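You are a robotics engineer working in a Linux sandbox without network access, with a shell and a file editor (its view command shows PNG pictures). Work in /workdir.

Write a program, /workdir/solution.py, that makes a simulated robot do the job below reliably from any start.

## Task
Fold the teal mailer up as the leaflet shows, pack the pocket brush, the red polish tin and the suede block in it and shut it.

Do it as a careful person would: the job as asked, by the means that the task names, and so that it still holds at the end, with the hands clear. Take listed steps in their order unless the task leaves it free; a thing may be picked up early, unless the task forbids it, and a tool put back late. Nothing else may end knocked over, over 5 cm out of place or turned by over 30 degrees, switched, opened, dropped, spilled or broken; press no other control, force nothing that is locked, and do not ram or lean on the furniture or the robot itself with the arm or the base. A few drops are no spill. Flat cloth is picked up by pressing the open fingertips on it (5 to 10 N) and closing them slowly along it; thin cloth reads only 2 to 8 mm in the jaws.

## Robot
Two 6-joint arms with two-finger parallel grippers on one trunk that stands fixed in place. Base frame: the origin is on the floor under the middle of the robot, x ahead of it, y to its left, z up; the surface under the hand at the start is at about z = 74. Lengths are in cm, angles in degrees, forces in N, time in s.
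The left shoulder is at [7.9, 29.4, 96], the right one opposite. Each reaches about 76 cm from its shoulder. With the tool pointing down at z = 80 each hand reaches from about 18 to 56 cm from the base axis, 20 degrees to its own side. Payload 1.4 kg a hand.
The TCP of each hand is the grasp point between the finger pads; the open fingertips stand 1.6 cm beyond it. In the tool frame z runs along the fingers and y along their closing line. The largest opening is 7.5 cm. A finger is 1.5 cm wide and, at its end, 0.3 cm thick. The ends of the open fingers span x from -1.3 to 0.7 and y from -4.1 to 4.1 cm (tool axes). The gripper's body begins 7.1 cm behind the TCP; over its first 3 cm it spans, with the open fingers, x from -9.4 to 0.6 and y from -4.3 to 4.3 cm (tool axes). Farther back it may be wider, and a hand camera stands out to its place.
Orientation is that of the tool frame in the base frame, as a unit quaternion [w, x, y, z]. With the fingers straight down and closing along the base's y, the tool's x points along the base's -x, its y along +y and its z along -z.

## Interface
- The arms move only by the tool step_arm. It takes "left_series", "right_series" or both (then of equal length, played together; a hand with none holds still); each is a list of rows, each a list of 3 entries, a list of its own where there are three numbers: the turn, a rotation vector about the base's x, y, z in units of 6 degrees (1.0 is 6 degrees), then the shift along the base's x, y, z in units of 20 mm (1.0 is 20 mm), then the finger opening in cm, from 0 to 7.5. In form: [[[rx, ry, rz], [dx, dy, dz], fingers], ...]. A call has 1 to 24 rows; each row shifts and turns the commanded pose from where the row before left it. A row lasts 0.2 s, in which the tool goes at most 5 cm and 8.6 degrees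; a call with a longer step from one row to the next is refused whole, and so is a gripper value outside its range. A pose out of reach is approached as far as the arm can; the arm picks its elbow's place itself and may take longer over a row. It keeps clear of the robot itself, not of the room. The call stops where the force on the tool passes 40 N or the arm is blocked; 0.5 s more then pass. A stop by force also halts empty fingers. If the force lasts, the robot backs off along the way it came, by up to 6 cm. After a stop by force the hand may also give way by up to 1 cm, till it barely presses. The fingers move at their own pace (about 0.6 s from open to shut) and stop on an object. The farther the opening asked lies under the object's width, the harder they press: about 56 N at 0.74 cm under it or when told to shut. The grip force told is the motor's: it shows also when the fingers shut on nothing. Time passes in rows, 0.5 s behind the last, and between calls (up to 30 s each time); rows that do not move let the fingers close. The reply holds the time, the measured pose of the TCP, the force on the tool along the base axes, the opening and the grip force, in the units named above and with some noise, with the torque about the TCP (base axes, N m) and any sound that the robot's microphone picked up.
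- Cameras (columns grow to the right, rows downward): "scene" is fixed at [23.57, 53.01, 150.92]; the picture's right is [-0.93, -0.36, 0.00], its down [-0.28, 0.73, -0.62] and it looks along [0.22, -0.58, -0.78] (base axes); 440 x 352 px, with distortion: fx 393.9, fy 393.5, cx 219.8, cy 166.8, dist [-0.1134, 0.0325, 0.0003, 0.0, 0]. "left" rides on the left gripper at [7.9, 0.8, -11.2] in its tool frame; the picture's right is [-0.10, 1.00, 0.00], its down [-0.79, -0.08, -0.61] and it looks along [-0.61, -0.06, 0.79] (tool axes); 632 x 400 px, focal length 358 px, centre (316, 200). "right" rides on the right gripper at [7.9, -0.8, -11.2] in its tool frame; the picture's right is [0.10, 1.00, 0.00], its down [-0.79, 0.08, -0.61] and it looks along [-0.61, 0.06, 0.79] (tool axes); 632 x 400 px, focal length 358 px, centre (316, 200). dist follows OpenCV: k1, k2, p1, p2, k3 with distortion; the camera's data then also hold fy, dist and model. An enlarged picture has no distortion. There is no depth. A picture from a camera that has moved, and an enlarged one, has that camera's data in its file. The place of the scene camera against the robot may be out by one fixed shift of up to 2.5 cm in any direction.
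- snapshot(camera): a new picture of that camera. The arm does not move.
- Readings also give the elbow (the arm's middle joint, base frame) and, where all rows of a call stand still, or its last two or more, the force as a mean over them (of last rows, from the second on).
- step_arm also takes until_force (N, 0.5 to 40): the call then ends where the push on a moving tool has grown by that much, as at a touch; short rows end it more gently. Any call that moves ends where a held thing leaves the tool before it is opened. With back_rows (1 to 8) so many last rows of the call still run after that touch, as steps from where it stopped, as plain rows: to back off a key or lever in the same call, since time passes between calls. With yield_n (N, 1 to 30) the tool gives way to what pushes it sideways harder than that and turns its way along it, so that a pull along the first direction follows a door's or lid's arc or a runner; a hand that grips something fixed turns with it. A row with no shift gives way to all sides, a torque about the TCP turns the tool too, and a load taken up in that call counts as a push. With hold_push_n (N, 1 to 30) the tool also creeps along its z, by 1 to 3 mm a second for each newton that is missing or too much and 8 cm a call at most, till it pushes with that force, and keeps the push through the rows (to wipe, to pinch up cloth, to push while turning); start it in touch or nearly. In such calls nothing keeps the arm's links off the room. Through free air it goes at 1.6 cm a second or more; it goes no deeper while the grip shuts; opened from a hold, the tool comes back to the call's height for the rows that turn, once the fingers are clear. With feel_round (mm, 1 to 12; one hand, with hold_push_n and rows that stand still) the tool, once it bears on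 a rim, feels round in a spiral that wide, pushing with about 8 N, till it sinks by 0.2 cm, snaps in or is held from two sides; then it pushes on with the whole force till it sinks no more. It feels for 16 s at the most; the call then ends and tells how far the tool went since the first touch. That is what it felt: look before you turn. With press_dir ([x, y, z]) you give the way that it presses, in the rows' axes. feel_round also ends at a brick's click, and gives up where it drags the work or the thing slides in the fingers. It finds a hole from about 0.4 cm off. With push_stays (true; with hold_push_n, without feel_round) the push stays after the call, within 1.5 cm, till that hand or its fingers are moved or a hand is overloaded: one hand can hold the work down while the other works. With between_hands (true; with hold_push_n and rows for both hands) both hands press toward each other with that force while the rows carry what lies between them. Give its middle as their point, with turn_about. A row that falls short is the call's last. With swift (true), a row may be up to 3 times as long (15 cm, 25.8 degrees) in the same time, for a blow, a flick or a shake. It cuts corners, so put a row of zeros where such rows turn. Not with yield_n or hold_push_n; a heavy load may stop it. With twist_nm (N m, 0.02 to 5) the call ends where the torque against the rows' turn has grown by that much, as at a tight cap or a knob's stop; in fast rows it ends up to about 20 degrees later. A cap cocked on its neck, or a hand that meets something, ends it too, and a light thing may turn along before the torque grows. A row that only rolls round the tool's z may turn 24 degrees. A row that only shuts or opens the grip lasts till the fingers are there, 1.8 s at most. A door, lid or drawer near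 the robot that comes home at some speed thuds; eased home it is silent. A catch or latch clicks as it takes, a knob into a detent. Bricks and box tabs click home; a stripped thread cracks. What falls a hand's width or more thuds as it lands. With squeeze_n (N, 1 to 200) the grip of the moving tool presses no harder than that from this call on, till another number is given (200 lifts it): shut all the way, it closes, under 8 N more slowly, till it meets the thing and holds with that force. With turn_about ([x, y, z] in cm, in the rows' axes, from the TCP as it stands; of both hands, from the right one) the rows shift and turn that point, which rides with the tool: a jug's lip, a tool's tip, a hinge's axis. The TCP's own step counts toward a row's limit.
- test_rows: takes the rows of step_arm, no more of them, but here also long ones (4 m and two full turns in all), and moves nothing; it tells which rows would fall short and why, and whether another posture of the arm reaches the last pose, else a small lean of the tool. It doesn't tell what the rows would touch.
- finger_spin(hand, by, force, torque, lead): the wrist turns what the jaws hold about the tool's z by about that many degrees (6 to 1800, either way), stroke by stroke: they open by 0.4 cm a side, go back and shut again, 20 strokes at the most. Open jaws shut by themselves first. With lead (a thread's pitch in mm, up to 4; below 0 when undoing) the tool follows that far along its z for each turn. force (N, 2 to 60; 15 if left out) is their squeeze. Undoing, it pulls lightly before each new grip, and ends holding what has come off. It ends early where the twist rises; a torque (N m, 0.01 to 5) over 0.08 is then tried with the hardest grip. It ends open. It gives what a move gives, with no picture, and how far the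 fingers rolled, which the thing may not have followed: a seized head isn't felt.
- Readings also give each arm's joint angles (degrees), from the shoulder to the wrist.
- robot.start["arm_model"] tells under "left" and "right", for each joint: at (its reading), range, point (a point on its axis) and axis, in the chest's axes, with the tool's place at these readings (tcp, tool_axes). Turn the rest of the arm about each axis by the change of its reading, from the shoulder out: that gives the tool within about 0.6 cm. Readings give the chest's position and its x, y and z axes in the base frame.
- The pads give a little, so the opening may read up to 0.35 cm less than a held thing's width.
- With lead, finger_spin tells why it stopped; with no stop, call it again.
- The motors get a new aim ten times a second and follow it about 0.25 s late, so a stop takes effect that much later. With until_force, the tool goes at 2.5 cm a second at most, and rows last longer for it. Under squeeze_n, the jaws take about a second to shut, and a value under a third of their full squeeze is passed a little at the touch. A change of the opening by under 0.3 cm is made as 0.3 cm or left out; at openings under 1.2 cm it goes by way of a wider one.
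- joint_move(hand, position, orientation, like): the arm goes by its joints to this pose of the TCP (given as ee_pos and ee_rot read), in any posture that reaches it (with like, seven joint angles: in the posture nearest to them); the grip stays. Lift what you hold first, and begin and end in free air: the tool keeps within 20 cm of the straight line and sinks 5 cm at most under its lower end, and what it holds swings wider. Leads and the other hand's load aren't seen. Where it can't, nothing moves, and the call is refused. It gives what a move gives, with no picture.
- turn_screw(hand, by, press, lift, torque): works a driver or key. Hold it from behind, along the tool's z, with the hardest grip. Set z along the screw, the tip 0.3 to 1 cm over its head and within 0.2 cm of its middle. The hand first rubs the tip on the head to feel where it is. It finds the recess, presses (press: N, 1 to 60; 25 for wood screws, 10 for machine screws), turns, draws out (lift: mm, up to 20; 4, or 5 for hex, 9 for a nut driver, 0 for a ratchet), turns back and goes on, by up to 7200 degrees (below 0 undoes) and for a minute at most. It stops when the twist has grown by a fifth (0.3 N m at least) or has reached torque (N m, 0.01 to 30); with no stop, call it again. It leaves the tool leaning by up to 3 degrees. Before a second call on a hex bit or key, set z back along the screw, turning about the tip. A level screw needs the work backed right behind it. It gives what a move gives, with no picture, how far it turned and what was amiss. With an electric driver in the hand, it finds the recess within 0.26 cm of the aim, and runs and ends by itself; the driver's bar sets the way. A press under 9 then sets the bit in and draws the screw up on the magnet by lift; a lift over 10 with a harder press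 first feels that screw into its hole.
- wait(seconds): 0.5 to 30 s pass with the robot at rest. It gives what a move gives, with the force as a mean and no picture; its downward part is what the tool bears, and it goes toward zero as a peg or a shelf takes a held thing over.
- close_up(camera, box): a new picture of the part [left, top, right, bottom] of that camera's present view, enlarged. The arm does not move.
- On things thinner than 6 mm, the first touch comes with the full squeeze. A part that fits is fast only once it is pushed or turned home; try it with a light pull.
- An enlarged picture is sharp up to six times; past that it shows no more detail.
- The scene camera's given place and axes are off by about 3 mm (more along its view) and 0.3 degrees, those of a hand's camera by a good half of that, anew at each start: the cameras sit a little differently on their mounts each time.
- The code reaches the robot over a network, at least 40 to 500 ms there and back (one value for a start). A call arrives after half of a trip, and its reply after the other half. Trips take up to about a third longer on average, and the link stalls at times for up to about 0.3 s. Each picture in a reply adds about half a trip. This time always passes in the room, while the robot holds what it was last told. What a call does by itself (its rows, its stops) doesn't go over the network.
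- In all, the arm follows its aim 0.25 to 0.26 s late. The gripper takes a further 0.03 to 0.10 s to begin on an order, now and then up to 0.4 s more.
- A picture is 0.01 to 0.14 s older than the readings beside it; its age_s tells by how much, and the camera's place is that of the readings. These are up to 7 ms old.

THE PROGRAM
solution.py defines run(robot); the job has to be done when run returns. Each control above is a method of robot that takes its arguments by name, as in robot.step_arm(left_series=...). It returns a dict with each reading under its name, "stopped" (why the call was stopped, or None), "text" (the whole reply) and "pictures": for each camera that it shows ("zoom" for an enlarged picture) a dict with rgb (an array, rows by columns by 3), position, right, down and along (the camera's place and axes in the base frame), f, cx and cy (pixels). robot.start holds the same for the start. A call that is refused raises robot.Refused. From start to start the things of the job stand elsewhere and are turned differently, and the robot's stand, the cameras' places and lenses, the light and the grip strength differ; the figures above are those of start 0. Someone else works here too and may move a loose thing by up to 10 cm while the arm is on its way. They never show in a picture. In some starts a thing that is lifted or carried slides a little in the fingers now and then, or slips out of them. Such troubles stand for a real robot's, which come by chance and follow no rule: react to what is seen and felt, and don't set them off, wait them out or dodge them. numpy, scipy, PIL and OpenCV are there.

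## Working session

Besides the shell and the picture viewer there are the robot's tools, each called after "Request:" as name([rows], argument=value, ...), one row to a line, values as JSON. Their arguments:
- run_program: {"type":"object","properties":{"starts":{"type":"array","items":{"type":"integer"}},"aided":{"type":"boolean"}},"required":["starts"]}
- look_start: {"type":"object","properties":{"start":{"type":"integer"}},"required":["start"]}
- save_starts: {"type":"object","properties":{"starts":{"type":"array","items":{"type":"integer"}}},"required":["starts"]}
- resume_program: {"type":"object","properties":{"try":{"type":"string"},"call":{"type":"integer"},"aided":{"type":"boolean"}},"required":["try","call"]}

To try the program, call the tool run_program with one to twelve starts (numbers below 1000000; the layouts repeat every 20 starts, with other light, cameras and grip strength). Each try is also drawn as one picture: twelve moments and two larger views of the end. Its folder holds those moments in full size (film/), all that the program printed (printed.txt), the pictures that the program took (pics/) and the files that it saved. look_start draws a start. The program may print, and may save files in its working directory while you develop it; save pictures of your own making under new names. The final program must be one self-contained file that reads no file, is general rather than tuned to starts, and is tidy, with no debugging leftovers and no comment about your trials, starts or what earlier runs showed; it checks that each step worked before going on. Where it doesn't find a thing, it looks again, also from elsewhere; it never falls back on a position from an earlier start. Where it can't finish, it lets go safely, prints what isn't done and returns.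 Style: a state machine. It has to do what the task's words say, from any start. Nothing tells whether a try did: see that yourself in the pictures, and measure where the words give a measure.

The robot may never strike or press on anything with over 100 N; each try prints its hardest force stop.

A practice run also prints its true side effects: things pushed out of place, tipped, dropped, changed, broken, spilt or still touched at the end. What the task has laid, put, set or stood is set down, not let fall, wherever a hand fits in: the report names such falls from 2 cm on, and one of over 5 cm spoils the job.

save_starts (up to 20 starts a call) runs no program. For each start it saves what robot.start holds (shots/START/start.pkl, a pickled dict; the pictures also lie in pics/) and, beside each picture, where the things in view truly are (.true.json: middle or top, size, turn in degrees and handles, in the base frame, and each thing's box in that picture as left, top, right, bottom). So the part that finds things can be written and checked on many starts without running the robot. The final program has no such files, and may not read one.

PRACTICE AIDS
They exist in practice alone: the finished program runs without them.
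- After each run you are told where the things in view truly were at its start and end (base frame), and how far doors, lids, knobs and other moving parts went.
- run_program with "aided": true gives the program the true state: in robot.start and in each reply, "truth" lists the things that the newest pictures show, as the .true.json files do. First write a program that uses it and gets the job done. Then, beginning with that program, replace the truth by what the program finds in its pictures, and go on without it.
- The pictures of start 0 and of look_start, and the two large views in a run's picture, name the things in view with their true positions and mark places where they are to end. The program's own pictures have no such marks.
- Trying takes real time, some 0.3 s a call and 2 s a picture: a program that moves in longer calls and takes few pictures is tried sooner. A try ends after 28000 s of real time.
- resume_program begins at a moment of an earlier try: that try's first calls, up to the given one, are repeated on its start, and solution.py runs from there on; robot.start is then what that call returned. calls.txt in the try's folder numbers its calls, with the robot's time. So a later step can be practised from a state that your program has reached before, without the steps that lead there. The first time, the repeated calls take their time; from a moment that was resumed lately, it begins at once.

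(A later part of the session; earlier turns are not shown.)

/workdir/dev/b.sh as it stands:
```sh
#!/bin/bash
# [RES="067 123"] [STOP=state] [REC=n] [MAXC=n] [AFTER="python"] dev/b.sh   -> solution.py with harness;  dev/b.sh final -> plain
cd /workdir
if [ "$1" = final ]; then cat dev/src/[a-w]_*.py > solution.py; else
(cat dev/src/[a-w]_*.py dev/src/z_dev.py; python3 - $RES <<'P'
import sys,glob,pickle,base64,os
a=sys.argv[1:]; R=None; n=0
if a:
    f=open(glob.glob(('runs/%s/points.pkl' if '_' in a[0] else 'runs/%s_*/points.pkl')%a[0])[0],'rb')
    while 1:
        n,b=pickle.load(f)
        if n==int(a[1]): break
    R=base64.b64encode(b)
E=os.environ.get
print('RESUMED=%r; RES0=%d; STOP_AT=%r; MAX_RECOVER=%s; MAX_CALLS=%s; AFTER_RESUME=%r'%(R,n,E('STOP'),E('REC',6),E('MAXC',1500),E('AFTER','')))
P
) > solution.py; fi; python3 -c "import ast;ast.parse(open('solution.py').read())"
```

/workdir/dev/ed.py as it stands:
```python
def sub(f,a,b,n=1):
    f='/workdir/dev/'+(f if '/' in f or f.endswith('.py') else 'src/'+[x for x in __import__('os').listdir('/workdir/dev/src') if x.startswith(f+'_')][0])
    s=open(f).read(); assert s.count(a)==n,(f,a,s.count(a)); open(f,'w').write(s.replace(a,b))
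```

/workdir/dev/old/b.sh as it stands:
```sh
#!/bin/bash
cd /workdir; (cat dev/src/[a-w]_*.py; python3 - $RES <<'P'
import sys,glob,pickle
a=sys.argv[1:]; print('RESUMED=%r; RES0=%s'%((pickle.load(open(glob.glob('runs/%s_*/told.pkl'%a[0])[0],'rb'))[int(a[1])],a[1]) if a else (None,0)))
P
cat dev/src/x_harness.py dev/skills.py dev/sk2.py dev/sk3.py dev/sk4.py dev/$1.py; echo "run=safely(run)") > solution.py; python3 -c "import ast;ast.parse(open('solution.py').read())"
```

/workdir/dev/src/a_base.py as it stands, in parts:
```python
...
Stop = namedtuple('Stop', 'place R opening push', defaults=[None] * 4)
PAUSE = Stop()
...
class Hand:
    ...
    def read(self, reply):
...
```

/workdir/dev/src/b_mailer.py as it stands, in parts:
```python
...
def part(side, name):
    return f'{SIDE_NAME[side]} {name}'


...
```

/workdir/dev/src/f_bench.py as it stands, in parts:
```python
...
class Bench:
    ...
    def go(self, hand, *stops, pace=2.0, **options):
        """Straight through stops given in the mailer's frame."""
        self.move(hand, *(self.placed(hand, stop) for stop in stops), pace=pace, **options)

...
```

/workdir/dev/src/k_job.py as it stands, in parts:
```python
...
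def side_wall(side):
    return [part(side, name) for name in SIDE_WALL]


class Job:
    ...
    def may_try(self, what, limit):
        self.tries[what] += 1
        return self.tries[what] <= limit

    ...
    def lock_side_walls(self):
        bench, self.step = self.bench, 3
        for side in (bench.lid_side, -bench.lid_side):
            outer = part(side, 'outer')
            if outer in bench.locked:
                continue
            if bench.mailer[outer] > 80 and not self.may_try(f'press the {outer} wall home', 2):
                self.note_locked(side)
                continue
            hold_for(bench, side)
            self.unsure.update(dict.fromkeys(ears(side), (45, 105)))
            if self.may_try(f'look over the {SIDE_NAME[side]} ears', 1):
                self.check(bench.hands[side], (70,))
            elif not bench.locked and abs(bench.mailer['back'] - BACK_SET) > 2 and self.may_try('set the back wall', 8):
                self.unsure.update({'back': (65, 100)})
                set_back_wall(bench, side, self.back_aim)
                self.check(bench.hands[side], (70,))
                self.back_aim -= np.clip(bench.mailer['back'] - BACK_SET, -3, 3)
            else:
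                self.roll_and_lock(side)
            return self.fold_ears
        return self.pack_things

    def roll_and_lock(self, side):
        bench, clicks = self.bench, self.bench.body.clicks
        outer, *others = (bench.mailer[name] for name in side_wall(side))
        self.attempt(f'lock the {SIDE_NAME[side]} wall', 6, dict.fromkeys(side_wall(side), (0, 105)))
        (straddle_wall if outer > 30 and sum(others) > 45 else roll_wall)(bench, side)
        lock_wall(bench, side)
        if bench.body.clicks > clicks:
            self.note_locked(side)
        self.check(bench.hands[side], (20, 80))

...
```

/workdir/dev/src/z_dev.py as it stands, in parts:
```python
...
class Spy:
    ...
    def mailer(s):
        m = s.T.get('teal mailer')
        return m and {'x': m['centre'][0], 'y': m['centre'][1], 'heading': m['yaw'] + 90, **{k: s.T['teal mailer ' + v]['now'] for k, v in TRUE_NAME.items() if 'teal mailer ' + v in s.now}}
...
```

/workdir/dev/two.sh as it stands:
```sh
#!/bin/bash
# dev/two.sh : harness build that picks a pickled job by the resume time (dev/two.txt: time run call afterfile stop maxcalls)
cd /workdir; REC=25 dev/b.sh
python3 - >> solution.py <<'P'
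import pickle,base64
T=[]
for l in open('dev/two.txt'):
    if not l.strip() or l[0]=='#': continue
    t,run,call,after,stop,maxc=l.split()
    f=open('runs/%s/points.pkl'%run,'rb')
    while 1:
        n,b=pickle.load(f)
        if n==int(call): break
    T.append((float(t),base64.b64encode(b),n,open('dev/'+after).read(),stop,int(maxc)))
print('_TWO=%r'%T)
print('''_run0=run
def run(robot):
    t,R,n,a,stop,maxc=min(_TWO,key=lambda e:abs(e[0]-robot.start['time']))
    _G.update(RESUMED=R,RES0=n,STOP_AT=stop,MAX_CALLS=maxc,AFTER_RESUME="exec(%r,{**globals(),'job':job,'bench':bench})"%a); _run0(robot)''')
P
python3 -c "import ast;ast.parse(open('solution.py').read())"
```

```bash
cd /workdir && cat dev/src/h_fold.py && cat dev/aft209c.py
```

```text
# ---------------------------------------------------------------- front and back wall

BOX_PLACE = Mailer({'x': 43.0, 'y': 0.0, 'heading': 0.0})
BACK_CREASE, FRONT_CREASE = vec(4.85, 0, 0.1), vec(-4.85, 0, CARD / 2)
WALL = 5.16


def lift_off(bench, hand):
    bench.back_off(hand, 10, rise=1.0)


def press_down(bench, hand, spot, R, force):
    """Holds the blank down with a fingertip."""
    spot = spot + (CARD + lowest_corner(R)) * Z
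    bench.fly(hand, spot - 10 * R[:, 2], R, 0)
    bench.take_hold(hand, 'floor', lift_off)
    bench.go(hand, Stop(spot + 0.5 * Z))
    bench.go(hand, Stop(spot, push=-force * Z), PAUSE, pace=0.5)


def claw_front(bench, hand, top=25):
    """Lifts the front wall's edge off the table: one finger bears on the floor while the other claws at the edge."""
    side = bench.lid_side
    span, heel = WALL + 0.9, vec(-3.95, -2.5 * side, CARD)
    R, down = pointing(-Z, side * Y), -19 * Z
    toward_heel = np.sign(R[:, 1] @ X)

    def pose(angle, gap, lift=0.0):
        tilt = turn(angle * Y)
        return heel - tilt @ X * gap / 2 + lift * Z, tilt @ R

    bench.fly(hand, pose(-1.3, span + 0.7, 8)[0], R, span + 0.7)
    hand.finger = toward_heel * (span + 0.7) * 0.15
    bench.go(hand, *(Stop(*pose(-1.3, span + 0.7, lift)) for lift in (1.8, 1.1, 0.6, 0.3)),
             Stop(*pose(-1.3, span + 0.7), push=down), pace=1.5)
    bench.go(hand, Stop(*pose(-1.3, span), span - 0.8), PAUSE, PAUSE, PAUSE, pace=0.1, squeeze_n=12)
    hand.finger = toward_heel * span / 2
    bench.go(hand, *(Stop(*pose(angle, span - 0.1), span - 1) for angle in np.linspace(-1.3, top, 5)[1:]), pace=1)
    bench.go(hand, Stop(*pose(top, OPEN), OPEN, -3 * Z), Stop(*pose(0.8 * top, OPEN, 1.5), push=NO_PUSH),
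             Stop(*pose(0, OPEN, 8.5)), pace=1.5, squeeze_n=FULL_SQUEEZE)
    bench.expect({'front': max(9, bench.mailer['front'])})


def loosen_front(bench):
    hand = bench.hands[-bench.lid_side]
    bench.home(bench.other(hand))
    claw_front(bench, hand)


def loosen_back(bench):
    """Bends the back crease by lifting the front end; with the floor pressed down again, the lid then stands up."""
    side = bench.lid_side
    holder, lifter = bench.hands[side], bench.hands[-side]
    blade, b = slanted(-X, 55, side * Y), -2.5 * side
    press_down(bench, holder, 7 * X, slanted(X, 40, side * Y), 14)
    edge = vec(-4.85 - WALL, b, -0.05)
    bench.fly(lifter, edge - 1.3 * X + 2 * Z - 5 * blade[:, 2], blade, 0)
    bench.go(lifter, Stop(edge - 1.3 * X + 1.2 * Z), Stop(edge - 1.3 * X), pace=1)
    bench.go(lifter, Stop(edge + 0.7 * X), pace=0.6)
    arc = Arc(BACK_CREASE + b * Y, -X, Z, ramp([0, 15, 35], [14.1, 13.7, 12.8]), blade, 0.25)
    bench.sweep(lifter, arc, (0, 15, 30, 52, 76), ramp([0, 15, 30], [4, 20, 12]))
    bench.go(lifter, *arc.stops(76, 20, step=15), Stop(vec(-12, b, 4.5)), Stop(vec(-13, b, 13)))
    bench.release(holder)
    bench.expect({'back': 30})
    hold_floor(bench, lifter)


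def hold_floor(bench, hand):
    """Holds the floor down from over the front wall, with the hand low enough for the lid to come over it."""
    foot = slanted(-X, 60, bench.lid_side * Y)

    def slide_out(bench, hand):
        bench.go(hand, Stop(push=NO_PUSH), Stop(vec(-4.8, 0, 1.2)), Stop(vec(-4.8, 0, 1.2) - 12 * foot[:, 2]))

    if not bench.holds_by(hand, 'floor'):
        bench.fly(hand, vec(-5, 0, 12), foot, 0)
        bench.take_hold(hand, 'floor', slide_out)
        bench.go(hand, Stop(vec(-2.5, 0, 8)), Stop(vec(-3.3, 0, 4)), Stop(vec(-3.8, 0, 0.7)), pace=1)
        bench.go(hand, Stop(vec(-3.8, 0, 0.45), push=-10 * Z))


def lid_end_height(mailer):
    return mailer.points(np.array([list(PANELS).index('tuck')]), vec(24, 0, 0)[None])[0, 2] - TABLE


def raise_back(bench):
    """Folds the back wall far over, so that it springs back to upright."""
    side, start = bench.lid_side, bench.mailer['back']
    lifter, holder = bench.hands[side], bench.hands[-side]
    blade = slanted(X, 55, side * Y)
    arc = Arc(BACK_CREASE, X, Z, ramp([0, 45, 57, 72, 95], [17, 17, 12, 8, 4.5]), blade, 0.25)
    hold_floor(bench, holder)
    if start < 40:
        height = min(2.0, lid_end_height(bench.mailer) - 1.8)
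        bench.fly(lifter, vec(26, 0, height + 1), blade, 0)
        bench.go(lifter, Stop(vec(21.5, 0, height)))
        angles = [10, 45, 57, 72, 95, 115, 139]
    else:
        bench.fly(lifter, arc.place(start - 25), blade, 0)
        angles = [start - 25] + [angle for angle in (57, 72, 95, 115, 139) if angle > start - 15]
    bench.expect({'back': 100})
    bench.sweep(lifter, arc, angles, ramp([25, 65], [0, 11]), gain=0.3, most=11)
    bench.go(lifter, Stop(push=vec(-1.5, 0, -3)))
    bench.release(holder)
    try:
        for first, last in ((139, 150), (150, 158), (158, 167)):
            bench.go(lifter, *arc.stops(first, last, ramp([135, 142, 150, 160, 167], [12, 18, 50, 95, 120]),
                                        ramp([135, 148, 160], [1.2, 3.5, 4]), step=4), pace=1.5)
    except Halted:
        pass
    back = arc._replace(radius=4.3)
    bench.go(lifter, *back.stops(160, 70, step=18), Stop(vec(10, 0, 5)), Stop(vec(14, 0, 7)))
    bench.expect({'back': 92, 'lid': 4, part(LEFT, 'back ear'): -42, part(RIGHT, 'back ear'): -42})


def on_front(angle, height, b):
    return FRONT_CREASE + vec(-height * cos(angle), b, height * sin(angle))


def astray(mailer):
    """How far the floor lies from the place where the box is worked on."""
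    return np.abs(BOX_PLACE.points()[CARD_PANEL == 0] - mailer.points()[CARD_PANEL == 0]).max()


def carry(bench, hand, goal):
    """Slides the mailer, which the hand holds, to the goal."""
    held, (place, R) = bench.holds[hand], hand.goal
    place, R = held.mailer.axes.T @ (place - held.mailer.place), held.mailer.axes.T @ R
    steps = steps_to(bench.mailer, goal)
    way = on_the_way(held.mailer, steps, 7)[1:]
    bench.body.play({hand: hand.line([Stop(mailer.at(place), mailer.axes @ R) for mailer in way], 2, 7.5)})
    bench.holds[hand], bench.mailer = held._replace(mailer=way[-1]), bench.mailer.moved(steps)


def raise_front(bench):
    """Pinches the front wall, stands it up and swings the mailer round by it, its front to the robot."""
    side, start = bench.lid_side, bench.mailer['front']
    hand, b, gap = bench.hands[-side], -3 * side, 2.5

    def pinch(angle, height=3.7):
        return on_front(angle, height, b), slanted(-X, 90 - angle, side * Y)

    def slip_off(bench, hand):
        bench.go(hand, Stop(*pinch(70), push=NO_PUSH), Stop(*pinch(60), 3), PAUSE, PAUSE, Stop(*pinch(60, 10)),
                 squeeze_n=FULL_SQUEEZE)

    bench.home(bench.other(hand))
    if start < 25:
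        start, R, up = 29, pinch(29)[1], vec(sin(29), 0, cos(29))
        lower_tip = [vec(a, b, z) + gap / 2 * up for a, z in ((-11.5, 2), (-11.5, 1.2), (-11.3, 0.05), (-8.9, 0.05))]
        bench.fly(hand, lower_tip[0] - 4 * R[:, 2], R, gap)
        bench.go(hand, Stop(lower_tip[1]), Stop(lower_tip[2]), pace=1)
        bench.go(hand, Stop(lower_tip[3]), pace=0.6)
        bench.go(hand, Stop(on_front(20, 3.8, b) + 0.5 * up, opening=1.2), Stop(*pinch(29), 0), PAUSE, PAUSE, PAUSE,
                 squeeze_n=40)
    else:
        start = max(start, 40)
        bench.fly(hand, *pinch(start, 10), 3.5)
        bench.go(hand, Stop(*pinch(start)), Stop(opening=0), *[PAUSE] * 4, squeeze_n=40)
    bench.take_hold(hand, 'front edge', slip_off)
    bench.go(hand, *(Stop(*pinch(angle), push=-3 * Z) for angle in np.linspace(start, 103, 11)[1:]),
             Stop(*pinch(90), push=NO_PUSH))
    bench.expect({'front': 90})
    carry(bench, hand, BOX_PLACE.but({'heading': 15 * side}))
    bench.release(hand)
    bench.expect({'front': 52})


def front_grip(hand, angle, height=1.1):
    return (on_front(angle, height, 3.1 * hand.side),
            turn((angle - 90) * Y) @ leaning(0, 34 * hand.side, hand.side * Y))


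def tilt_front(bench, hand, first, last):
    bench.go(hand, *(Stop(*front_grip(hand, angle), push=-12 * Z) for angle in np.linspace(first, last, 5)[1:]), PAUSE)
    bench.expect({'front': last})


def hold_front(bench, hand):
    """Holds the mailer down by the foot of its front wall, with that wall upright and square to the robot."""
    def slip_off(bench, hand):
        rest = 85 if bench.locked else 68
        place, R = front_grip(hand, rest)
        bench.go(hand, Stop(push=-3 * Z), Stop(place, R, push=NO_PUSH), Stop(opening=1.5), PAUSE,
                 Stop(place - R[:, 2], opening=3.2), PAUSE, Stop(place - 8 * R[:, 2]), squeeze_n=FULL_SQUEEZE)
        bench.expect({'front': 90 if bench.locked else 55})

    if bench.holds_by(hand, 'front'):
        return
    if bench.holds:
        free_hands(bench)
        bench.look(hand, {'front': (30, 95)})
    start = np.clip(bench.mailer['front'] + 5, 55, 90)
    bench.fly(hand, *front_grip(hand, start, 9), 3.6)
    bench.take_hold(hand, 'front', slip_off)
    bench.go(hand, Stop(*front_grip(hand, start, 2.7)))
    bench.go(hand, Stop(opening=1.5), Stop(*front_grip(hand, start, 1.2)), Stop(opening=0), PAUSE, PAUSE, PAUSE,
             pace=0.6, squeeze_n=25)
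    bench.go(hand, *(Stop(*front_grip(hand, angle), push=-3 * Z) for angle in np.linspace(start, 90, 5)[1:]))
    bench.expect({'front': 90})
    if astray(bench.mailer) > 1:
        bench.go(hand, Stop(push=NO_PUSH))
        carry(bench, hand, BOX_PLACE)
    bench.go(hand, Stop(push=-12 * Z), PAUSE)
    bench.look(bench.other(hand))


def free_hands(bench):
    for hand in list(bench.holds):
        bench.release(hand)
        bench.home(hand)


# ---------------------------------------------------------------- ears and side walls

SIDE_WALL = ('outer', 'top', 'inner')
WALL_JAWS = leaning(-31, 0, -X)
BACK_SET = 87.5  # a side wall passes both the wing and the back ear while the back wall stands so


def wall_grip(hand, lean=46):
    return vec(0.2, 7.84 * hand.side, 2.6), leaning(-lean, 0, -X)


def grip_wall(bench, hand, place, R):
    def slip_off(bench, hand):
        bench.go(hand, Stop(push=NO_PUSH), Stop(opening=2.5), PAUSE, PAUSE, Stop(place - 7 * R[:, 2]),
                 squeeze_n=FULL_SQUEEZE)

    free_hands(bench)
    bench.fly(hand, place - 6 * R[:, 2], R, 3)
    bench.take_hold(hand, 'wall', slip_off)
    bench.go(hand, Stop(place), Stop(opening=0), PAUSE, PAUSE, PAUSE, squeeze_n=20)
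    if hand.gap < 0.3:
        raise Setback(f'the {hand.name} wall is not between the fingers')


def hold_wall(bench, hand):
    """Holds the mailer down by the finished side wall on the hand's side."""
    if not bench.holds_by(hand, 'wall'):
        grip_wall(bench, hand, *wall_grip(hand))
        bench.go(hand, Stop(push=-11 * Z), PAUSE)
        bench.look(bench.other(hand))


def fetch_box(bench):
    """Slides the box back to its place by a finished side wall."""
    def room(option):
        hand, (place, R) = option
        angles = [hand.joints_for(mailer.at(place - back * R[:, 2]), mailer.axes @ R)
                  for mailer in (bench.mailer, BOX_PLACE) for back in (0, 6)]
        return min(-np.inf if q is None else min(joint_room(q), *bench.rooms(hand, q, 3, [NO_POINTS] * 3)[[3, 5]])
                   for q in angles)

    leans = (46, 33, 20) if bench.mailer['tuck'] < 30 else (46,)  # a steeper hand would meet the folded flap
    hand, grip = max(((hand, wall_grip(hand, lean)) for hand in bench.hands.values() for lean in leans
                      if part(hand.side, 'outer') in bench.locked), key=room)
    grip_wall(bench, hand, *grip)
    carry(bench, hand, BOX_PLACE)
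    free_hands(bench)


def hold_for(bench, side):
    """Has the other hand hold the mailer for work on this side."""
    (hold_wall if part(-side, 'outer') in bench.locked else hold_front)(bench, bench.hands[-side])


def push_ear(bench, hand, wall, R, angles, moment):
    side, inward = hand.side, X if wall == 'front' else -X
    arc = Arc(vec(0, 7.84 * side, 1.6) - 4.85 * inward, side * Y, inward, 3.3, R, 0.4)
    behind = arc.place(angles[0]) - 1.5 * arc.outward(angles[0] + 90) - inward * (angles[0] < -45)
    bench.fly(hand, behind + 5 * side * Y + 3 * Z, value_at(angles[0], R), 0)
    bench.go(hand, Stop(behind), Stop(arc.place(angles[0])))
    bench.sweep(hand, arc, angles, moment, gain=0.3, most=4)
    rest = min(angles[-1], 165) / 2
    bench.go(hand, *arc.stops(angles[-1], rest - 15, step=20), Stop(arc.place(rest - 15) + 3 * side * Y + 2 * Z))
    bench.expect({part(side, f'{wall} ear'): rest})


def fold_ear(bench, side, wall):
    """Folds an ear far over, so that it springs back to nearly square."""
    def blade(angle):
        out = level(side * np.interp(angle, [0, 90, 168], [100, 85, 80]))
        return slanted(out, 45, out)

    def under_wing(angle):
        """Behind the mailer the wrist leans forward, away from the leaflet."""
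        return leaning(np.interp(angle, [-20, 30], [-16, 0]), side * np.interp(angle, [-60, 0], [45, 55]), -X)

    hand, now = bench.hands[side], bench.mailer[part(side, f'{wall} ear')]
    if wall == 'front':
        push_ear(bench, hand, wall, blade, (min(now - 30, 20), 45, 90, 157), ramp([-10, 10, 40], [0, 4, 3.5]))
        return
    if now < 40:
        push_ear(bench, hand, wall, under_wing, (min(now, 0) - 30, 0, 50, 105), ramp([-50, -20, 40], [0, 4, 3.5]))
    push_ear(bench, hand, wall, turn(-30 * Y) @ leaning(0, 47 * side, -X) @ turn(90 * side * Z), (20, 90, 171),
             ramp([45, 75], [0, 3.5]))


def roll_wall(bench, side):
    """Stands the outer wall up and rolls the inner wall over the ears and down inside."""
    def at(b, z, a=0.0):
        return vec(a, b * side, z)

    hand, holder = bench.hands[side], bench.hands[-side]
    by_front = bench.holds_by(holder, 'front')
    blade = slanted(side * Y, 55, -X)
    flat = bench.mailer[part(side, 'outer')] < 20
    stiff = flat and bench.mailer[part(side, 'top')] + bench.mailer[part(side, 'inner')] < 18
    arc = Arc(at(8.08, 0.1), side * Y, Z, 7.1 if stiff else 4.5, blade, 0.0)
    if flat:
        grip, R = front_grip(holder, 90) if by_front else wall_grip(holder)
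        lift, roll = (1.0, 3) if by_front else (0.6, 4)
        bench.fly(hand, at(21, 2, -1.5) - 5 * blade[:, 2], blade, 0)
        bench.go(hand, Stop(at(20.5, 1.5, -1.5)), Stop(at(20.2, 0.3, -1.5)), pace=1.5)
        bench.go(holder, Stop(push=NO_PUSH), Stop(grip + lift * Z, turn(roll * side * X) @ R), PAUSE, pace=0.3)
        bench.go(hand, Stop(at(17.9, 0.3, -1.5)), Stop(at(17.6, 1.7, -1) if stiff else at(12.4, 0.35)), pace=1)
        bench.go(holder, Stop(grip, R), Stop(push=-12 * Z), pace=0.3)
    else:
        bench.fly(hand, arc.place(12) + 6 * side * Y + Z, blade, 0)
        bench.go(hand, Stop(arc.place(12)))
    if by_front:
        tilt_front(bench, holder, 90, 78)
    if stiff:
        bench.go(hand, Stop(at(16.8, 2.6), push=at(-1.5, 1.5)), Stop(at(15.6, 2.3), push=at(-2.5, 1)),
                 Stop(at(14.9, 2.2), push=at(-2.5, 1.5)), pace=0.7)
    bench.expect({part(side, 'outer'): 90})
    bench.sweep(hand, arc, (17 if stiff else 8, 40, 70, 90), ramp([20, 40, 70], [14, 10, 10]), most=12)
    if by_front:
        tilt_front(bench, holder, 78, 91)

    inner_finger = np.sign(WALL_JAWS[:, 1] @ at(-1, 0))

    def tip(b, z, gap, push=NO_PUSH, R=WALL_JAWS):
        return Stop(at(b, z, -0.3) - inner_finger * gap / 2 * R[:, 1], R, gap, push)

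    bench.go(hand, tip(9.5, 7.6, 0, R=leaning(-15, 35 * side, -X)), tip(10.8, 8.5, 0), tip(10.8, 8.5, OPEN), PAUSE,
             pace=1)
    hand.finger = inner_finger * OPEN / 2
    bench.go(hand, tip(8, 8.8, OPEN, at(-2, 0)), tip(5.8, 8.2, OPEN, at(-2, -1)), PAUSE,
             tip(4.3, 6.2, OPEN, at(-1, -2)), PAUSE, tip(4.5, 4, OPEN, at(0, -2.3)), PAUSE,
             tip(5.1, 2.4, OPEN, at(1, -2)), PAUSE, pace=1)
    hand.finger = 0.0
    bench.expect({part(side, name): 90 for name in (*SIDE_WALL, 'front ear', 'back ear')})
    bench.go(hand, Stop(at(8.2, 2, -0.3), opening=5, push=-Z), PAUSE, squeeze_n=10)


def set_back_wall(bench, side, angle):
    """Brings the back wall to the angle with the fingers round a wing; its crease's friction then holds it."""
    (crease, up, _), out, hand = lid_axes(bench.mailer.but({'back': angle})), side * Y, bench.hands[side]
    spot = crease + 5.6 * up + 10.2 * out
    beside = spot + 5 * out + 2 * Z
    bench.fly(hand, beside, pointing(-out * sin(52) - Z * cos(52), Z), OPEN)
    bench.go(hand, Stop(spot), *(stop for gap in (4, 1.3, 0.5) for stop in (Stop(opening=gap), PAUSE, PAUSE)), PAUSE)
    bench.go(hand, Stop(opening=3), PAUSE, PAUSE, Stop(beside))
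    bench.expect({'back': BACK_SET})


def straddle_wall(bench, side):
    """Stands up a wall that is rolled but has sprung out, and brings the fingers down on both sides of it."""
    def outer_tip(b, z, gap, lean, push=NO_PUSH):
        R = turn(-lean * side * X) @ WALL_JAWS
        outward = R[:, 1] * np.sign(R[1, 1] * side)
        return Stop(vec(-0.3, b * side, z) - gap / 2 * outward, R, gap, push)

    hand = bench.hands[side]
    bench.fly(hand, *outer_tip(18, 6, 6.5, 35)[:3])
    bench.go(hand, outer_tip(13, 2.6, 6.5, 35), outer_tip(8.4, 3.2, 6.5, 35, -2 * side * Y), PAUSE,
             outer_tip(8.3, 3, 4.8, 15, -2 * side * Y), outer_tip(8.3, 2, 4.2, 0, -side * Y), PAUSE,
             pace=1, squeeze_n=10)
    bench.expect({part(side, name): 90 for name in SIDE_WALL})


def lock_wall(bench, side):
    """Squeezes the rolled wall at its foot, drags its tab down into the slot and presses on its top till it clicks."""
    def at(b, z):
        return vec(-0.3, b * side, z)

    hand, jaws = bench.hands[side], WALL_JAWS
    bench.go(hand, Stop(at(7.1, 1.4), None, 2.6, NO_PUSH), PAUSE, PAUSE, Stop(at(7.5, 1.3), opening=1.2), PAUSE, PAUSE,
             Stop(at(7.85, 1.3), opening=0), PAUSE, PAUSE, PAUSE, squeeze_n=10)
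    for squeeze in (18, 28, 40, 52):
        if hand.gap > 0.85:
            bench.go(hand, PAUSE, PAUSE, PAUSE, squeeze_n=squeeze)
    closed = 0.4 < hand.gap <= 0.85
    if closed:
        bench.go(hand, PAUSE, PAUSE, Stop(push=-12 * Z), PAUSE, squeeze_n=8)
        bench.go(hand, Stop(push=-8 * Z), PAUSE, PAUSE, squeeze_n=4)
    bench.go(hand, Stop(push=NO_PUSH), Stop(opening=2.5 if closed else OPEN), PAUSE, PAUSE,
             Stop(at(7.85, 2.2) - 7 * jaws[:, 2]), squeeze_n=FULL_SQUEEZE)
    if closed:
        press_wall_home(bench, hand)


def press_wall_home(bench, hand):
    """Presses on the top of a side wall, harder each time, till its tab clicks."""
    clicks = bench.body.clicks
    for b, force in ((7.84, 14), (7.75, 20)):
        top = vec(-0.3, b * hand.side, 5.3 + lowest_corner(WALL_JAWS))
        bench.go(hand, Stop(top + 2 * Z, opening=0), PAUSE, PAUSE, Stop(top + 0.4 * Z))
        bench.go(hand, Stop(top, push=-force * Z), PAUSE, PAUSE, pace=0.8)
        bench.go(hand, Stop(push=NO_PUSH), Stop(top + 2 * Z), pace=0.8)
        if bench.body.clicks > clicks:
            break
    bench.go(hand, Stop(top + 4 * Z))
for h in bench.hands.values():
    h.read(bench.robot.start)
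h=bench.hands[RIGHT]; h.rest(); bench.body.anchor(h)
bench.look(h, {**dict.fromkeys(side_wall(RIGHT),(0,105)), **dict.fromkeys(ears(RIGHT),(45,105))}, (20,80))
T=bench.robot.T
def say(w):
    o,t,i=(T['teal mailer right '+k]['now'] for k in ('outer wall','wall top','inner wall'))
    log('T',w, '%.1f %.1f %.1f foot %.2f z %.2f gap %.2f'%(o,t,i,8.08+5.2*cos(o)+.47*cos(o+t)+5.1*cos(o+t+i),bench.mailer.own(h.pose[0])[2],h.gap), tidy(h.felt)); return t
def at(b,z): return vec(-0.3,-b,z)
for seq in (((8,12),(4,8)), ((8,12),(4,8)), ((8,12),(8,16),(8,20),(4,14),(2,12))):
    straddle_wall(bench, RIGHT)
    bench.go(h, Stop(at(7.1, 1.4), None, 2.6, NO_PUSH), PAUSE, PAUSE, Stop(at(7.5, 1.3), opening=1.2), PAUSE, PAUSE, Stop(at(7.85, 1.3), opening=0), PAUSE, PAUSE, PAUSE, squeeze_n=10)
    for squeeze in (18, 28, 40, 52):
        if h.gap > 0.85: bench.go(h, PAUSE, PAUSE, PAUSE, squeeze_n=squeeze)
    say('closed')
    for k,(sq,f) in enumerate(seq):
        bench.go(h, *[PAUSE,PAUSE]*(k==0), Stop(push=-f*Z), PAUSE, *[PAUSE]*(k>0), squeeze_n=sq); say((sq,f))
    bench.go(h, Stop(push=NO_PUSH), Stop(opening=2.5), PAUSE, PAUSE, Stop(at(7.85, 2.2) - 7 * WALL_JAWS[:, 2]), squeeze_n=FULL_SQUEEZE)
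    if say('open')>78: break
press_wall_home(bench,h); say('pressed')
job.state=None
```

```bash
cd /workdir && sed -i 's/^for seq in .*/for seq in (((8,17),(4,13)), ((8,12),(8,16),(8,20),(4,14),(2,12))):/' dev/aft209c.py && dev/two.sh
```

```text
(no output)
```

Request:
resume_program(try="107_start209", call=327, aided=true)

```text
start 209: the program ran to its end; ended at 686 s after 18 calls; force stops 0; side effects: care box front is still touched; picture: runs/117_start209/film.png
truly, at the start (base frame, cm): teal mailer middle [41.1, -4.5, 74.1], turned -112.0 degrees; pocket brush middle [53.4, 19.4, 75.0], turned -10.0 degrees; teal mailer inside top [41.5, -4.6, 74.2], turned -112.0 degrees; red polish tin middle [65.1, -39.6, 74.9], turned 12.0 degrees; suede block middle [43.8, -28.6, 74.9], turned 52.0 degrees; teal mailer front wall middle [34.3, -1.7, 74.1], turned to 0.0 degrees (shut 90.0, open 0.0); teal mailer left front ear middle [38.2, 7.5, 74.1], turned to -0.0 degrees (shut 90.0, open 0.0); teal mailer right inner wall middle [34.9, -19.5, 74.1], turned to -0.0 degrees (shut 90.0, open 0.0); teal mailer right wall top middle [36.0, -17.0, 74.1], turned to -0.0 degrees (shut 90.0, open 0.0); teal mailer right outer wall middle [37.0, -14.4, 74.1], turned to -0.0 degrees (shut 90.0, open 0.0); teal mailer right front ear middle [30.6, -10.9, 74.1], turned to -0.0 degrees (shut 90.0, open 0.0); teal mailer left outer wall middle [45.2, 5.4, 74.1], turned to -0.0 degrees (shut 90.0, open 0.0); teal mailer left wall top middle [46.3, 8.0, 74.1], turned to -0.0 degrees (shut 90.0, open 0.0); teal mailer right back ear middle [44.1, -16.4, 74.1], turned to 0.0 degrees (shut 90.0, open 0.0); teal mailer left inner wall middle [47.3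, 10.6, 74.1], turned to -0.0 degrees (shut 90.0, open 0.0); teal mailer right lid wing middle [51.4, -18.6, 74.1], turned to 0.0 degrees (shut 90.0, open 0.0)
truly, at the end (base frame, cm): teal mailer middle [44.1, -0.2, 74.1], turned -88.0 degrees; pocket brush middle [59.5, 29.1, 75.0], turned 61.0 degrees; teal mailer inside top [44.5, -0.2, 74.2], turned -88.0 degrees; red polish tin middle [65.1, -39.6, 74.9], turned 12.0 degrees; suede block middle [45.1, -36.9, 74.9], turned 90.0 degrees; teal mailer front wall middle [39.3, -0.3, 76.7], turned to 90.9 degrees (shut 90.0, open 0.0); teal mailer left front ear middle [41.1, 7.7, 76.5], turned to 85.7 degrees (shut 90.0, open 0.0); teal mailer right wall top middle [44.4, -8.0, 79.3], turned to 95.5 degrees (shut 90.0, open 0.0); teal mailer right lid wing middle [49.5, -9.1, 84.2], turned to 1.2 degrees (shut 90.0, open 0.0); teal mailer right inner wall middle [44.4, -7.8, 76.7], turned to 83.7 degrees (shut 90.0, open 0.0); teal mailer right outer wall middle [44.4, -8.3, 76.7], turned to 89.5 degrees (shut 90.0, open 0.0); teal mailer left outer wall middle [43.7, 10.5, 74.1], turned to 0.8 degrees (shut 90.0, open 0.0); teal mailer left back ear middle [46.7, 7.9, 76.6], turned to 86.8 degrees (shut 90.0, open 0.0); teal mailer right back ear middle [47.2, -7.9, 76.6], turned to 89.4 degrees (shut 90.0, open 0.0); teal mailer lid middle [49.2, 0.0, 84.0], turned to 0.4 degrees (shut 90.0, open 0.0); teal mailer back wall middle [49.0, 0.0, 76.7], turned to 88.3 degrees (shut 90.0, open 0.0)
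truly, parts that move: teal mailer front wall turns from 90 (shut) to 0 (open) degrees: 0 at the start, 0 to 90.9 on the way, 90.9 at the end; teal mailer left front ear turns from 90 (shut) to 0 (open) degrees: -0 at the start, -0 to 85.7 on the way, 85.7 at the end; teal mailer right inner wall turns from 90 (shut) to 0 (open) degrees: -0 at the start, -0 to 105.7 on the way, 83.7 at the end; teal mailer right wall top turns from 90 (shut) to 0 (open) degrees: -0 at the start, -0 to 96.8 on the way, 95.5 at the end; teal mailer right outer wall turns from 90 (shut) to 0 (open) degrees: -0 at the start, -0 to 90.4 on the way, 89.5 at the end; teal mailer right front ear turns from 90 (shut) to 0 (open) degrees: -0 at the start, -0 to -0 on the way, -0 at the end; teal mailer left outer wall turns from 90 (shut) to 0 (open) degrees: -0 at the start, -0 to 0.9 on the way, 0.8 at the end; teal mailer left wall top turns from 90 (shut) to 0 (open) degrees: -0 at the start, -0 to -0 on the way, -0 at the end
```

```bash
cd /workdir && grep -n " T " runs/117_start209/printed.txt | head -30; tail -5 runs/117_start209/printed.txt | cut -c1-250
```

```text
(no output)
```

```bash
cd /workdir && ls runs/117_start209; cat dev/tr.sh; grep -h "^ *[0-9.]* *T \|T closed\|T (" -r runs/117_start209/*.txt | head -30
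```

```text
calls.txt
film
film.png
log.txt
pics
points.pkl
printed.txt
seen.pkl
solution.py
trace.txt
#!/bin/bash
# dev/tr.sh run from to [width]
d=/workdir/runs/$1; [ -d $d ] || d=$(ls -d $d* | head -1)
awk -v a=$2 -v b=$3 '$1>=a && $1<=b' $d/trace.txt | grep -vE "(/fly|/check|/look|/home|/views|/travel) \|.*\| $" | sed 's/\/sweep//;s/   / /' | cut -c1-${4:-140}
310 T closed 89.9 74.7 105.7 foot 7.66 z 1.19 gap 0.60 [-0.5 0.3 0.9]
311 T (8, 17) 89.6 84.5 96.0 foot 7.66 z 0.67 gap 0.62 [-1.8 -0.7 -12.7]
312 T (4, 13) 89.5 88.0 92.5 foot 7.66 z 0.76 gap 0.64 [-2.2 -0.8 -8.1]
313 T open 89.5 87.3 91.8 foot 7.53 z 8.26 gap 2.46 [-1.2 -0.4 1.6]
320 T pressed 89.5 95.5 83.7 foot 7.54 z 9.54 gap 0.00 [-2.7 -0.6 4.8]
310 T closed 89.9 74.7 105.7 foot 7.66 z 1.19 gap 0.60 [-0.5 0.3 0.9]
311 T (8, 17) 89.6 84.5 96.0 foot 7.66 z 0.67 gap 0.62 [-1.8 -0.7 -12.7]
312 T (4, 13) 89.5 88.0 92.5 foot 7.66 z 0.76 gap 0.64 [-2.2 -0.8 -8.1]
313 T open 89.5 87.3 91.8 foot 7.53 z 8.26 gap 2.46 [-1.2 -0.4 1.6]
320 T pressed 89.5 95.5 83.7 foot 7.54 z 9.54 gap 0.00 [-2.7 -0.6 4.8]
```

```bash
cd /workdir && python3 - <<'P'
exec(open('/workdir/dev/ed.py').read())
sub('h', "Stop(push=-12 * Z), PAUSE, squeeze_n=8)\n        bench.go(hand, Stop(push=-8 * Z), PAUSE, PAUSE, squeeze_n=4)", "Stop(push=-17 * Z), PAUSE, squeeze_n=8)\n        bench.go(hand, Stop(push=-13 * Z), PAUSE, PAUSE, squeeze_n=4)")
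sub('k', """            outer = part(side, 'outer')
            if outer in bench.locked:
                continue
            if bench.mailer[outer] > 80 and not self.may_try(f'press the {outer} wall home', 2):
""", """            outer, top, _ = side_wall(side)
            if outer in bench.locked:
                continue
            presses = 2 if bench.mailer[top] > 84 else 5  # a square top tells that the tab is down in its slot
            if bench.mailer[outer] > 80 and not self.may_try(f'press the {outer} wall home', presses):
""")
sub('k', "wall', 6, dict.fromkeys(side_wall(side)", "wall', 9, dict.fromkeys(side_wall(side)")
P
cat dev/src/j_close.py; cat dev/aft250c.py; dev/two.sh
```

```text
# ---------------------------------------------------------------- wings, tuck flap and lid

LID, WING_CREASE, WING = 9.39, 7.25, 4.37
WING_SET = 92.5  # a wing that leans in this much passes the side wall, the things in the box and the tuck flap
SHARP_V = 111, 130  # a tuck flap bent so far passes inside the front wall and keeps its spring
# The way (x, z, rise of the closing line, opening) that the hand is told while it steers the tuck flap. It runs below
# the card, so that the arm's give makes the push. The last number is how much of a leaning lid's lean it takes up.
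STEERING = ((4.3, 17.3, 15, 3.6, 1), (3.1, 15.7, 8, 4.3, 1), (1.9, 14.1, 5, 3.7, 0.8), (0.4, 12.3, 8, 2.2, 0.5),
            (-1.4, 10.7, 15, 2.55, 0.2), (-2.8, 9.2, 27, 2.55, 0), (-3.8, 7.0, 38, 2.2, 0), (-4.2, 6.1, 42, 2.2, 0))


def lid_axes(mailer):
    """A point of the lid's crease, the direction up the lid and the direction in which it shuts."""
    slope = mailer['back'] - 90 + mailer['lid']
    return (vec(4.85 + 5.19 * cos(mailer['back']), 0, CARD / 2 + 5.19 * sin(mailer['back'])),
            vec(-sin(slope), 0, cos(slope)), vec(-cos(slope), 0, -sin(slope)))


def pinch_wing(bench, hand):
    """Pushes the wing round with one finger, the other behind the lid, and pinches it flat; it stays pinched."""
    (crease, up, inward), out, gap = lid_axes(bench.mailer), hand.side * Y, 3.3
    R = pointing(-out * sin(52) - up * cos(52), up)
    # The push is low on the lid and far out on the wing, so that the wing's crease gives before the lid's.
    arc = Arc(crease + 4.2 * up + WING_CREASE * out + (0.4 - gap / 2) * inward, out, inward,
              ramp([0, 28, 55, 90], [3.3, 3.75, 3.25, 2.6]), R, 0.0)
    pinch, wing = crease + 5 * up + 4.7 * out, part(hand.side, 'wing')

    def slip_off(bench, hand):
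        bench.go(hand, Stop(push=NO_PUSH), *(Stop(pinch + 0.4 * width * inward, opening=width)
                                             for width in (1.3, 2.5, 3.7, 5, 6.2, 6.2)), squeeze_n=FULL_SQUEEZE)
        bench.go(hand, Stop(pinch + 2.5 * inward + 9 * out + 3 * Z))
        bench.expect({wing: 92})

    bench.fly(hand, arc.place(-40) + 6 * out + 2 * Z, R, gap)
    bench.go(hand, Stop(arc.place(-40)))
    hand.finger = np.sign(R[:, 1] @ inward) * gap / 2
    bench.go(hand, *arc.stops(-40, 90, ramp([-20, 10, 30, 90], [0, 8, 8, 5]), step=13), pace=1)
    bench.go(hand, Stop(pinch + 0.25 * out + (gap / 2 - 0.5) * inward, push=1.25 * arc.outward(215)), pace=0.8)
    hand.finger = 0.0
    bench.take_hold(hand, 'wing', slip_off)
    bench.go(hand, *(Stop(pinch + (width / 2 - 0.3) * inward, None, width, NO_PUSH) for width in (2.6, 1.9, 1.2)),
             Stop(pinch, opening=0), PAUSE, PAUSE, PAUSE, squeeze_n=12)
    if hand.gap < 0.3:
        raise Setback(f'the {wing} is not between the fingers')
    bench.expect({wing: 172})


def spread_wing(bench, hand, angle):
    """Pushes a wing that leans in too far back to the angle, where its crease's friction then holds it."""
    (crease, up, inward), out = lid_axes(bench.mailer), hand.side * Y
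    R = pointing(-inward * sin(50) - up * cos(50), out)
    end = crease + 5.4 * up + 3 * inward + (WING_CREASE + WING * cos(angle) - 0.68) * out
    bench.fly(hand, end - 2 * out - 6 * R[:, 2], R, 0)
    bench.go(hand, Stop(end - 2 * out))
    bench.go(hand, Stop(end - 0.3 * out), Stop(end), PAUSE, PAUSE, Stop(end - 1.5 * out), pace=0.35)
    bench.go(hand, Stop(end - 2 * out - 7 * R[:, 2]))
    bench.expect({part(hand.side, 'wing'): WING_SET})


def hold_wing(bench, hand):
    """Holds lid and box by the wing on the hand's side, pinched flat."""
    other = bench.other(hand)
    hold_wall(bench, other)
    pinch_wing(bench, hand)
    bench.release(other)
    bench.go(hand, PAUSE, Stop(push=-6 * Z), PAUSE, squeeze_n=20)
    bench.look(other, {'lid': (-5, 25)})


def fold_tuck(bench, hand):
    """Folds the tuck flap so far that it stays short of square: its spring then keeps the lid shut."""
    (crease, up, inward), out = lid_axes(bench.mailer), hand.side * Y
    arc = Arc(crease + LID * up + 2.5 * out, up, inward, 3.6, pointing(-out * sin(52) - Z * cos(52), -Z), 0.5)
    bench.fly(hand, arc.place(-27) + 7 * out + 2 * Z, arc.R, 0)
    bench.go(hand, Stop(arc.place(-27)))
    bench.sweep(hand, arc, (-20, -2, 16, 34, 52, 70, 88, 104, 120), ramp([-10, 15], [0, 12]), gain=0.7, most=18)
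    bench.go(hand, *arc.stops(120, 40, step=20), Stop(arc.place(25) + 7 * out + 4 * Z))
    bench.expect({'tuck': 66})


def straddling(hand, place, rise, opening, push=NO_PUSH):
    """A stop with the fingers closing across the lid's edge, on a line that rises toward the back by this angle."""
    fingers = vec(sin(rise), 0, -cos(rise))
    return Stop(place, pointing(fingers * cos(20) - hand.side * Y * sin(20), hand.side * Y), opening, push)


def steer_tuck(bench, hand):
    """Pinches lid and tuck flap into a V, sees that this is sharp enough, and brings it down behind the front wall."""
    def stop(stage):
        x, z, rise, gap, share = (np.interp(stage, range(len(STEERING)), column) for column in zip(*STEERING))
        place = crease + turn(-share * lean * Y) @ (vec(x, 0, z) - crease)
        return straddling(hand, place, rise + share * lean / 2, max(1.3, gap + ease))

    def steer(first, last, lid):
        """Goes on where the robot stops because the V slides between the fingers; returns the flap's angle as seen."""
        stops = [stop(stage) for stage in np.arange(first, last + 0.1, 0.5)]
        for _ in range(10):
            try:
                bench.go(hand, *stops, PAUSE, pace=0.5)
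                break
            except Halted as halt:
                if 'left the tool' not in str(halt):
                    raise
                stops = stops[-1:]
        bench.expect({'lid': lid, 'tuck': min(116, 177 - lid)})
        bench.look(bench.other(hand), {'lid': (0, 90), 'tuck': (50, 160)}, (80,))
        if bench.mailer['tuck'] < 82:
            raise Setback('the tuck flap has sprung free')
        return bench.mailer['tuck']

    (crease, *_), lean = lid_axes(bench.mailer), bench.mailer['back'] - 90 + bench.mailer['lid']
    ease = 0.0
    bench.fly(hand, stop(0).place + 3.5 * Z, stop(0).R, stop(0).opening)
    bench.take_hold(hand, 'lid', let_lid_go)
    for stages in ((0, 4, 32), (4, 5, 50)):
        tuck = steer(*stages)
        if not SHARP_V[0] <= tuck <= SHARP_V[1]:
            ease += np.interp(tuck, [100, *SHARP_V], [-0.8, -0.35, 0.35])
    bench.home(bench.other(hand))
    steer(5, 7, 76)
    bench.home(bench.other(hand))
    del bench.holds[hand]


def let_lid_go(bench, hand):
    bench.go(hand, Stop(opening=5), PAUSE, PAUSE)
    bench.back_off(hand, 7)


def press_lid(bench, hand, steered):
    """Presses the lid down, its flap being inside; returns the lid's angle as felt."""
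    def pressing(lid, push, rise=-8, distance=6.5):
        crease, up, inward = lid_axes(bench.mailer.but({'lid': lid}))
        on_lid = crease + distance * up - 0.25 * inward
        return straddling(hand, on_lid - 2.5 * vec(cos(rise), 0, sin(rise)), rise, 5, push)

    if steered:
        bench.go(hand, pressing(73, -2 * Z, 5, 6), PAUSE, PAUSE)
    else:
        bench.fly(hand, pressing(73, NO_PUSH).place + 5 * Z, *pressing(73, NO_PUSH)[1:3])
    bench.go(hand, pressing(73, -2 * Z))
    bench.go(hand, *(stop for angle in (80, 86, 91) for stop in (pressing(angle, -2 * Z), PAUSE)), pace=0.5)
    bench.go(hand, Stop(push=-7 * Z), PAUSE, PAUSE)
    bench.robot.wait(seconds=30)  # a crease that is held loses some of its spring
    reached = 91 - np.degrees(max(0, hand.pose[0][2] - hand.goal[0][2]) / 6.5)
    bench.go(hand, Stop(push=NO_PUSH), Stop(vec(-3, 0, 12)), pace=0.7)
    bench.expect({'back': 91.5, 'lid': reached, 'tuck': 179 - reached, part(LEFT, 'wing'): 90, part(RIGHT, 'wing'): 90})
    return reached


def is_tucked(mailer):
    return mailer['lid'] > 62 and mailer['tuck'] > 85


def reopen_lid(bench, hand):
    """Bends a lid that hangs half shut back to upright, while the other hand bears on a side wall."""
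    holder, (crease, *_) = bench.other(hand), lid_axes(bench.mailer)
    if is_tucked(bench.mailer):
        first, radius = 11, ramp([15, 35, 80], [7.8, 7.3, 7.5])
    else:
        first, radius = max(3, 59 - bench.mailer['lid']), ramp([15, 35, 80], [10.8, 10.3, 8.2])
    press_down(bench, holder, vec(-1, 7.5 * holder.side, 5.0), slanted(holder.side * Y, 58, -X), 9)
    arc = Arc(crease + 1.5 * hand.side * Y, -X, Z, radius, slanted(-X, 57, hand.side * Y), 0.4)
    bench.fly(hand, arc.place(first) - 3.5 * X + 3 * Z, arc.R, 0)
    bench.go(hand, Stop(arc.place(first) - 3 * X), Stop(arc.place(first)), pace=1.2)
    bench.sweep(hand, arc, (first, 60, 90, 105, 118), ramp([30, 80], [0, 12]))
    bench.go(hand, *arc.stops(118, 45, step=16), Stop(arc.place(45) - 6 * X))
    bench.expect({'back': 90, 'lid': 3, 'tuck': 60, part(LEFT, 'wing'): 92, part(RIGHT, 'wing'): 92})
    free_hands(bench)
for h in bench.hands.values():
    h.read(bench.robot.start); h.rest(); bench.body.anchor(h)
bench.look(bench.hands[RIGHT], {part(LEFT,'wing'):(70,120), part(RIGHT,'wing'):(70,120), 'tuck':(30,100), 'lid':(-10,20)}, (25,60))
job.wings_to_set=[]
```

Request:
resume_program(try="107_start250", call=555, aided=true)

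```text
start 250: the program ran to its end; ended at 1160 s after 33 calls; force stops 0; side effects: none; picture: runs/118_start250/film.png
truly, at the start (base frame, cm): teal mailer middle [44.6, -6.1, 74.1], turned -74.0 degrees; pocket brush middle [51.3, 19.0, 75.0], turned -58.0 degrees; teal mailer inside top [45.0, -6.0, 74.2], turned -74.0 degrees; red polish tin middle [61.0, -32.0, 74.9], turned -29.0 degrees; suede block middle [64.1, -4.0, 75.1], turned 22.0 degrees; teal mailer right front ear middle [40.3, -17.6, 74.1], turned to -0.0 degrees (shut 90.0, open 0.0); teal mailer front wall middle [37.5, -8.1, 74.1], turned to -0.0 degrees (shut 90.0, open 0.0); teal mailer right outer wall middle [47.5, -16.3, 74.1], turned to 0.0 degrees (shut 90.0, open 0.0); teal mailer right wall top middle [48.3, -19.1, 74.1], turned to 0.0 degrees (shut 90.0, open 0.0); teal mailer right inner wall middle [49.1, -21.7, 74.1], turned to 0.0 degrees (shut 90.0, open 0.0); teal mailer left inner wall middle [40.1, 9.6, 74.1], turned to -0.0 degrees (shut 90.0, open 0.0); teal mailer left front ear middle [34.9, 1.5, 74.1], turned to -0.0 degrees (shut 90.0, open 0.0); teal mailer left wall top middle [40.9, 6.9, 74.1], turned to -0.0 degrees (shut 90.0, open 0.0); teal mailer left outer wall middle [41.7, 4.2, 74.1], turned to -0.0 degrees (shut 90.0, open 0.0); teal mailer right back ear middle [54.3, -13.6, 74.1], turned to 0.0 degrees (shut 90.0, open 0.0); teal mailer back wall middle [51.8, -4.0, 74.1], turned to -0.0 degrees (shut 90.0, open 0.0)
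truly, at the end (base frame, cm): teal mailer left wall top middle [44.9, 8.7, 79.3], turned to 90.7 degrees (shut 90.0, open 0.0); teal mailer right wall top middle [44.7, -7.0, 79.3], turned to 96.1 degrees (shut 90.0, open 0.0); teal mailer left outer wall middle [44.9, 9.0, 76.7], turned to 89.5 degrees (shut 90.0, open 0.0); teal mailer left lid wing middle [44.9, 8.1, 77.2], turned to 88.8 degrees (shut 90.0, open 0.0); teal mailer right outer wall middle [44.7, -7.3, 76.7], turned to 89.5 degrees (shut 90.0, open 0.0); teal mailer right inner wall middle [44.7, -6.7, 76.7], turned to 83.1 degrees (shut 90.0, open 0.0); teal mailer right lid wing middle [44.7, -6.3, 77.2], turned to 92.9 degrees (shut 90.0, open 0.0); teal mailer front wall middle [39.9, 0.9, 76.7], turned to 89.5 degrees (shut 90.0, open 0.0); teal mailer tuck flap middle [40.1, 0.9, 76.6], turned to 88.0 degrees (shut 90.0, open 0.0); teal mailer lid middle [44.8, 0.8, 79.1], turned to 91.5 degrees (shut 90.0, open 0.0); teal mailer back wall middle [49.6, 0.8, 76.7], turned to 91.0 degrees (shut 90.0, open 0.0)
truly, parts that move: teal mailer right front ear turns from 90 (shut) to 0 (open) degrees: -0 at the start, -0 to 89.4 on the way, 89.4 at the end; teal mailer front wall turns from 90 (shut) to 0 (open) degrees: -0 at the start, -0 to 89.6 on the way, 89.5 at the end; teal mailer right outer wall turns from 90 (shut) to 0 (open) degrees: 0 at the start, 0 to 89.5 on the way, 89.5 at the end; teal mailer right wall top turns from 90 (shut) to 0 (open) degrees: 0 at the start, 0 to 96.1 on the way, 96.1 at the end; teal mailer right inner wall turns from 90 (shut) to 0 (open) degrees: 0 at the start, 0 to 83.1 on the way, 83.1 at the end; teal mailer left inner wall turns from 90 (shut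) to 0 (open) degrees: -0 at the start, -0 to 88.5 on the way, 88.5 at the end; teal mailer left front ear turns from 90 (shut) to 0 (open) degrees: -0 at the start, -0 to 89.4 on the way, 89.4 at the end; teal mailer left wall top turns from 90 (shut) to 0 (open) degrees: -0 at the start, -0 to 90.7 on the way, 90.7 at the end
```

```bash
cd /workdir && dev/b.sh final && cp solution.py dev/final_119.py && cp -r dev/src dev/src_bak119 && awk 'length>120' solution.py | wc -l; wc -l solution.py; python3 -m pyflakes solution.py 2>&1 | head
```

```text
0
2659 solution.py
python3.13: No module named pyflakes
```

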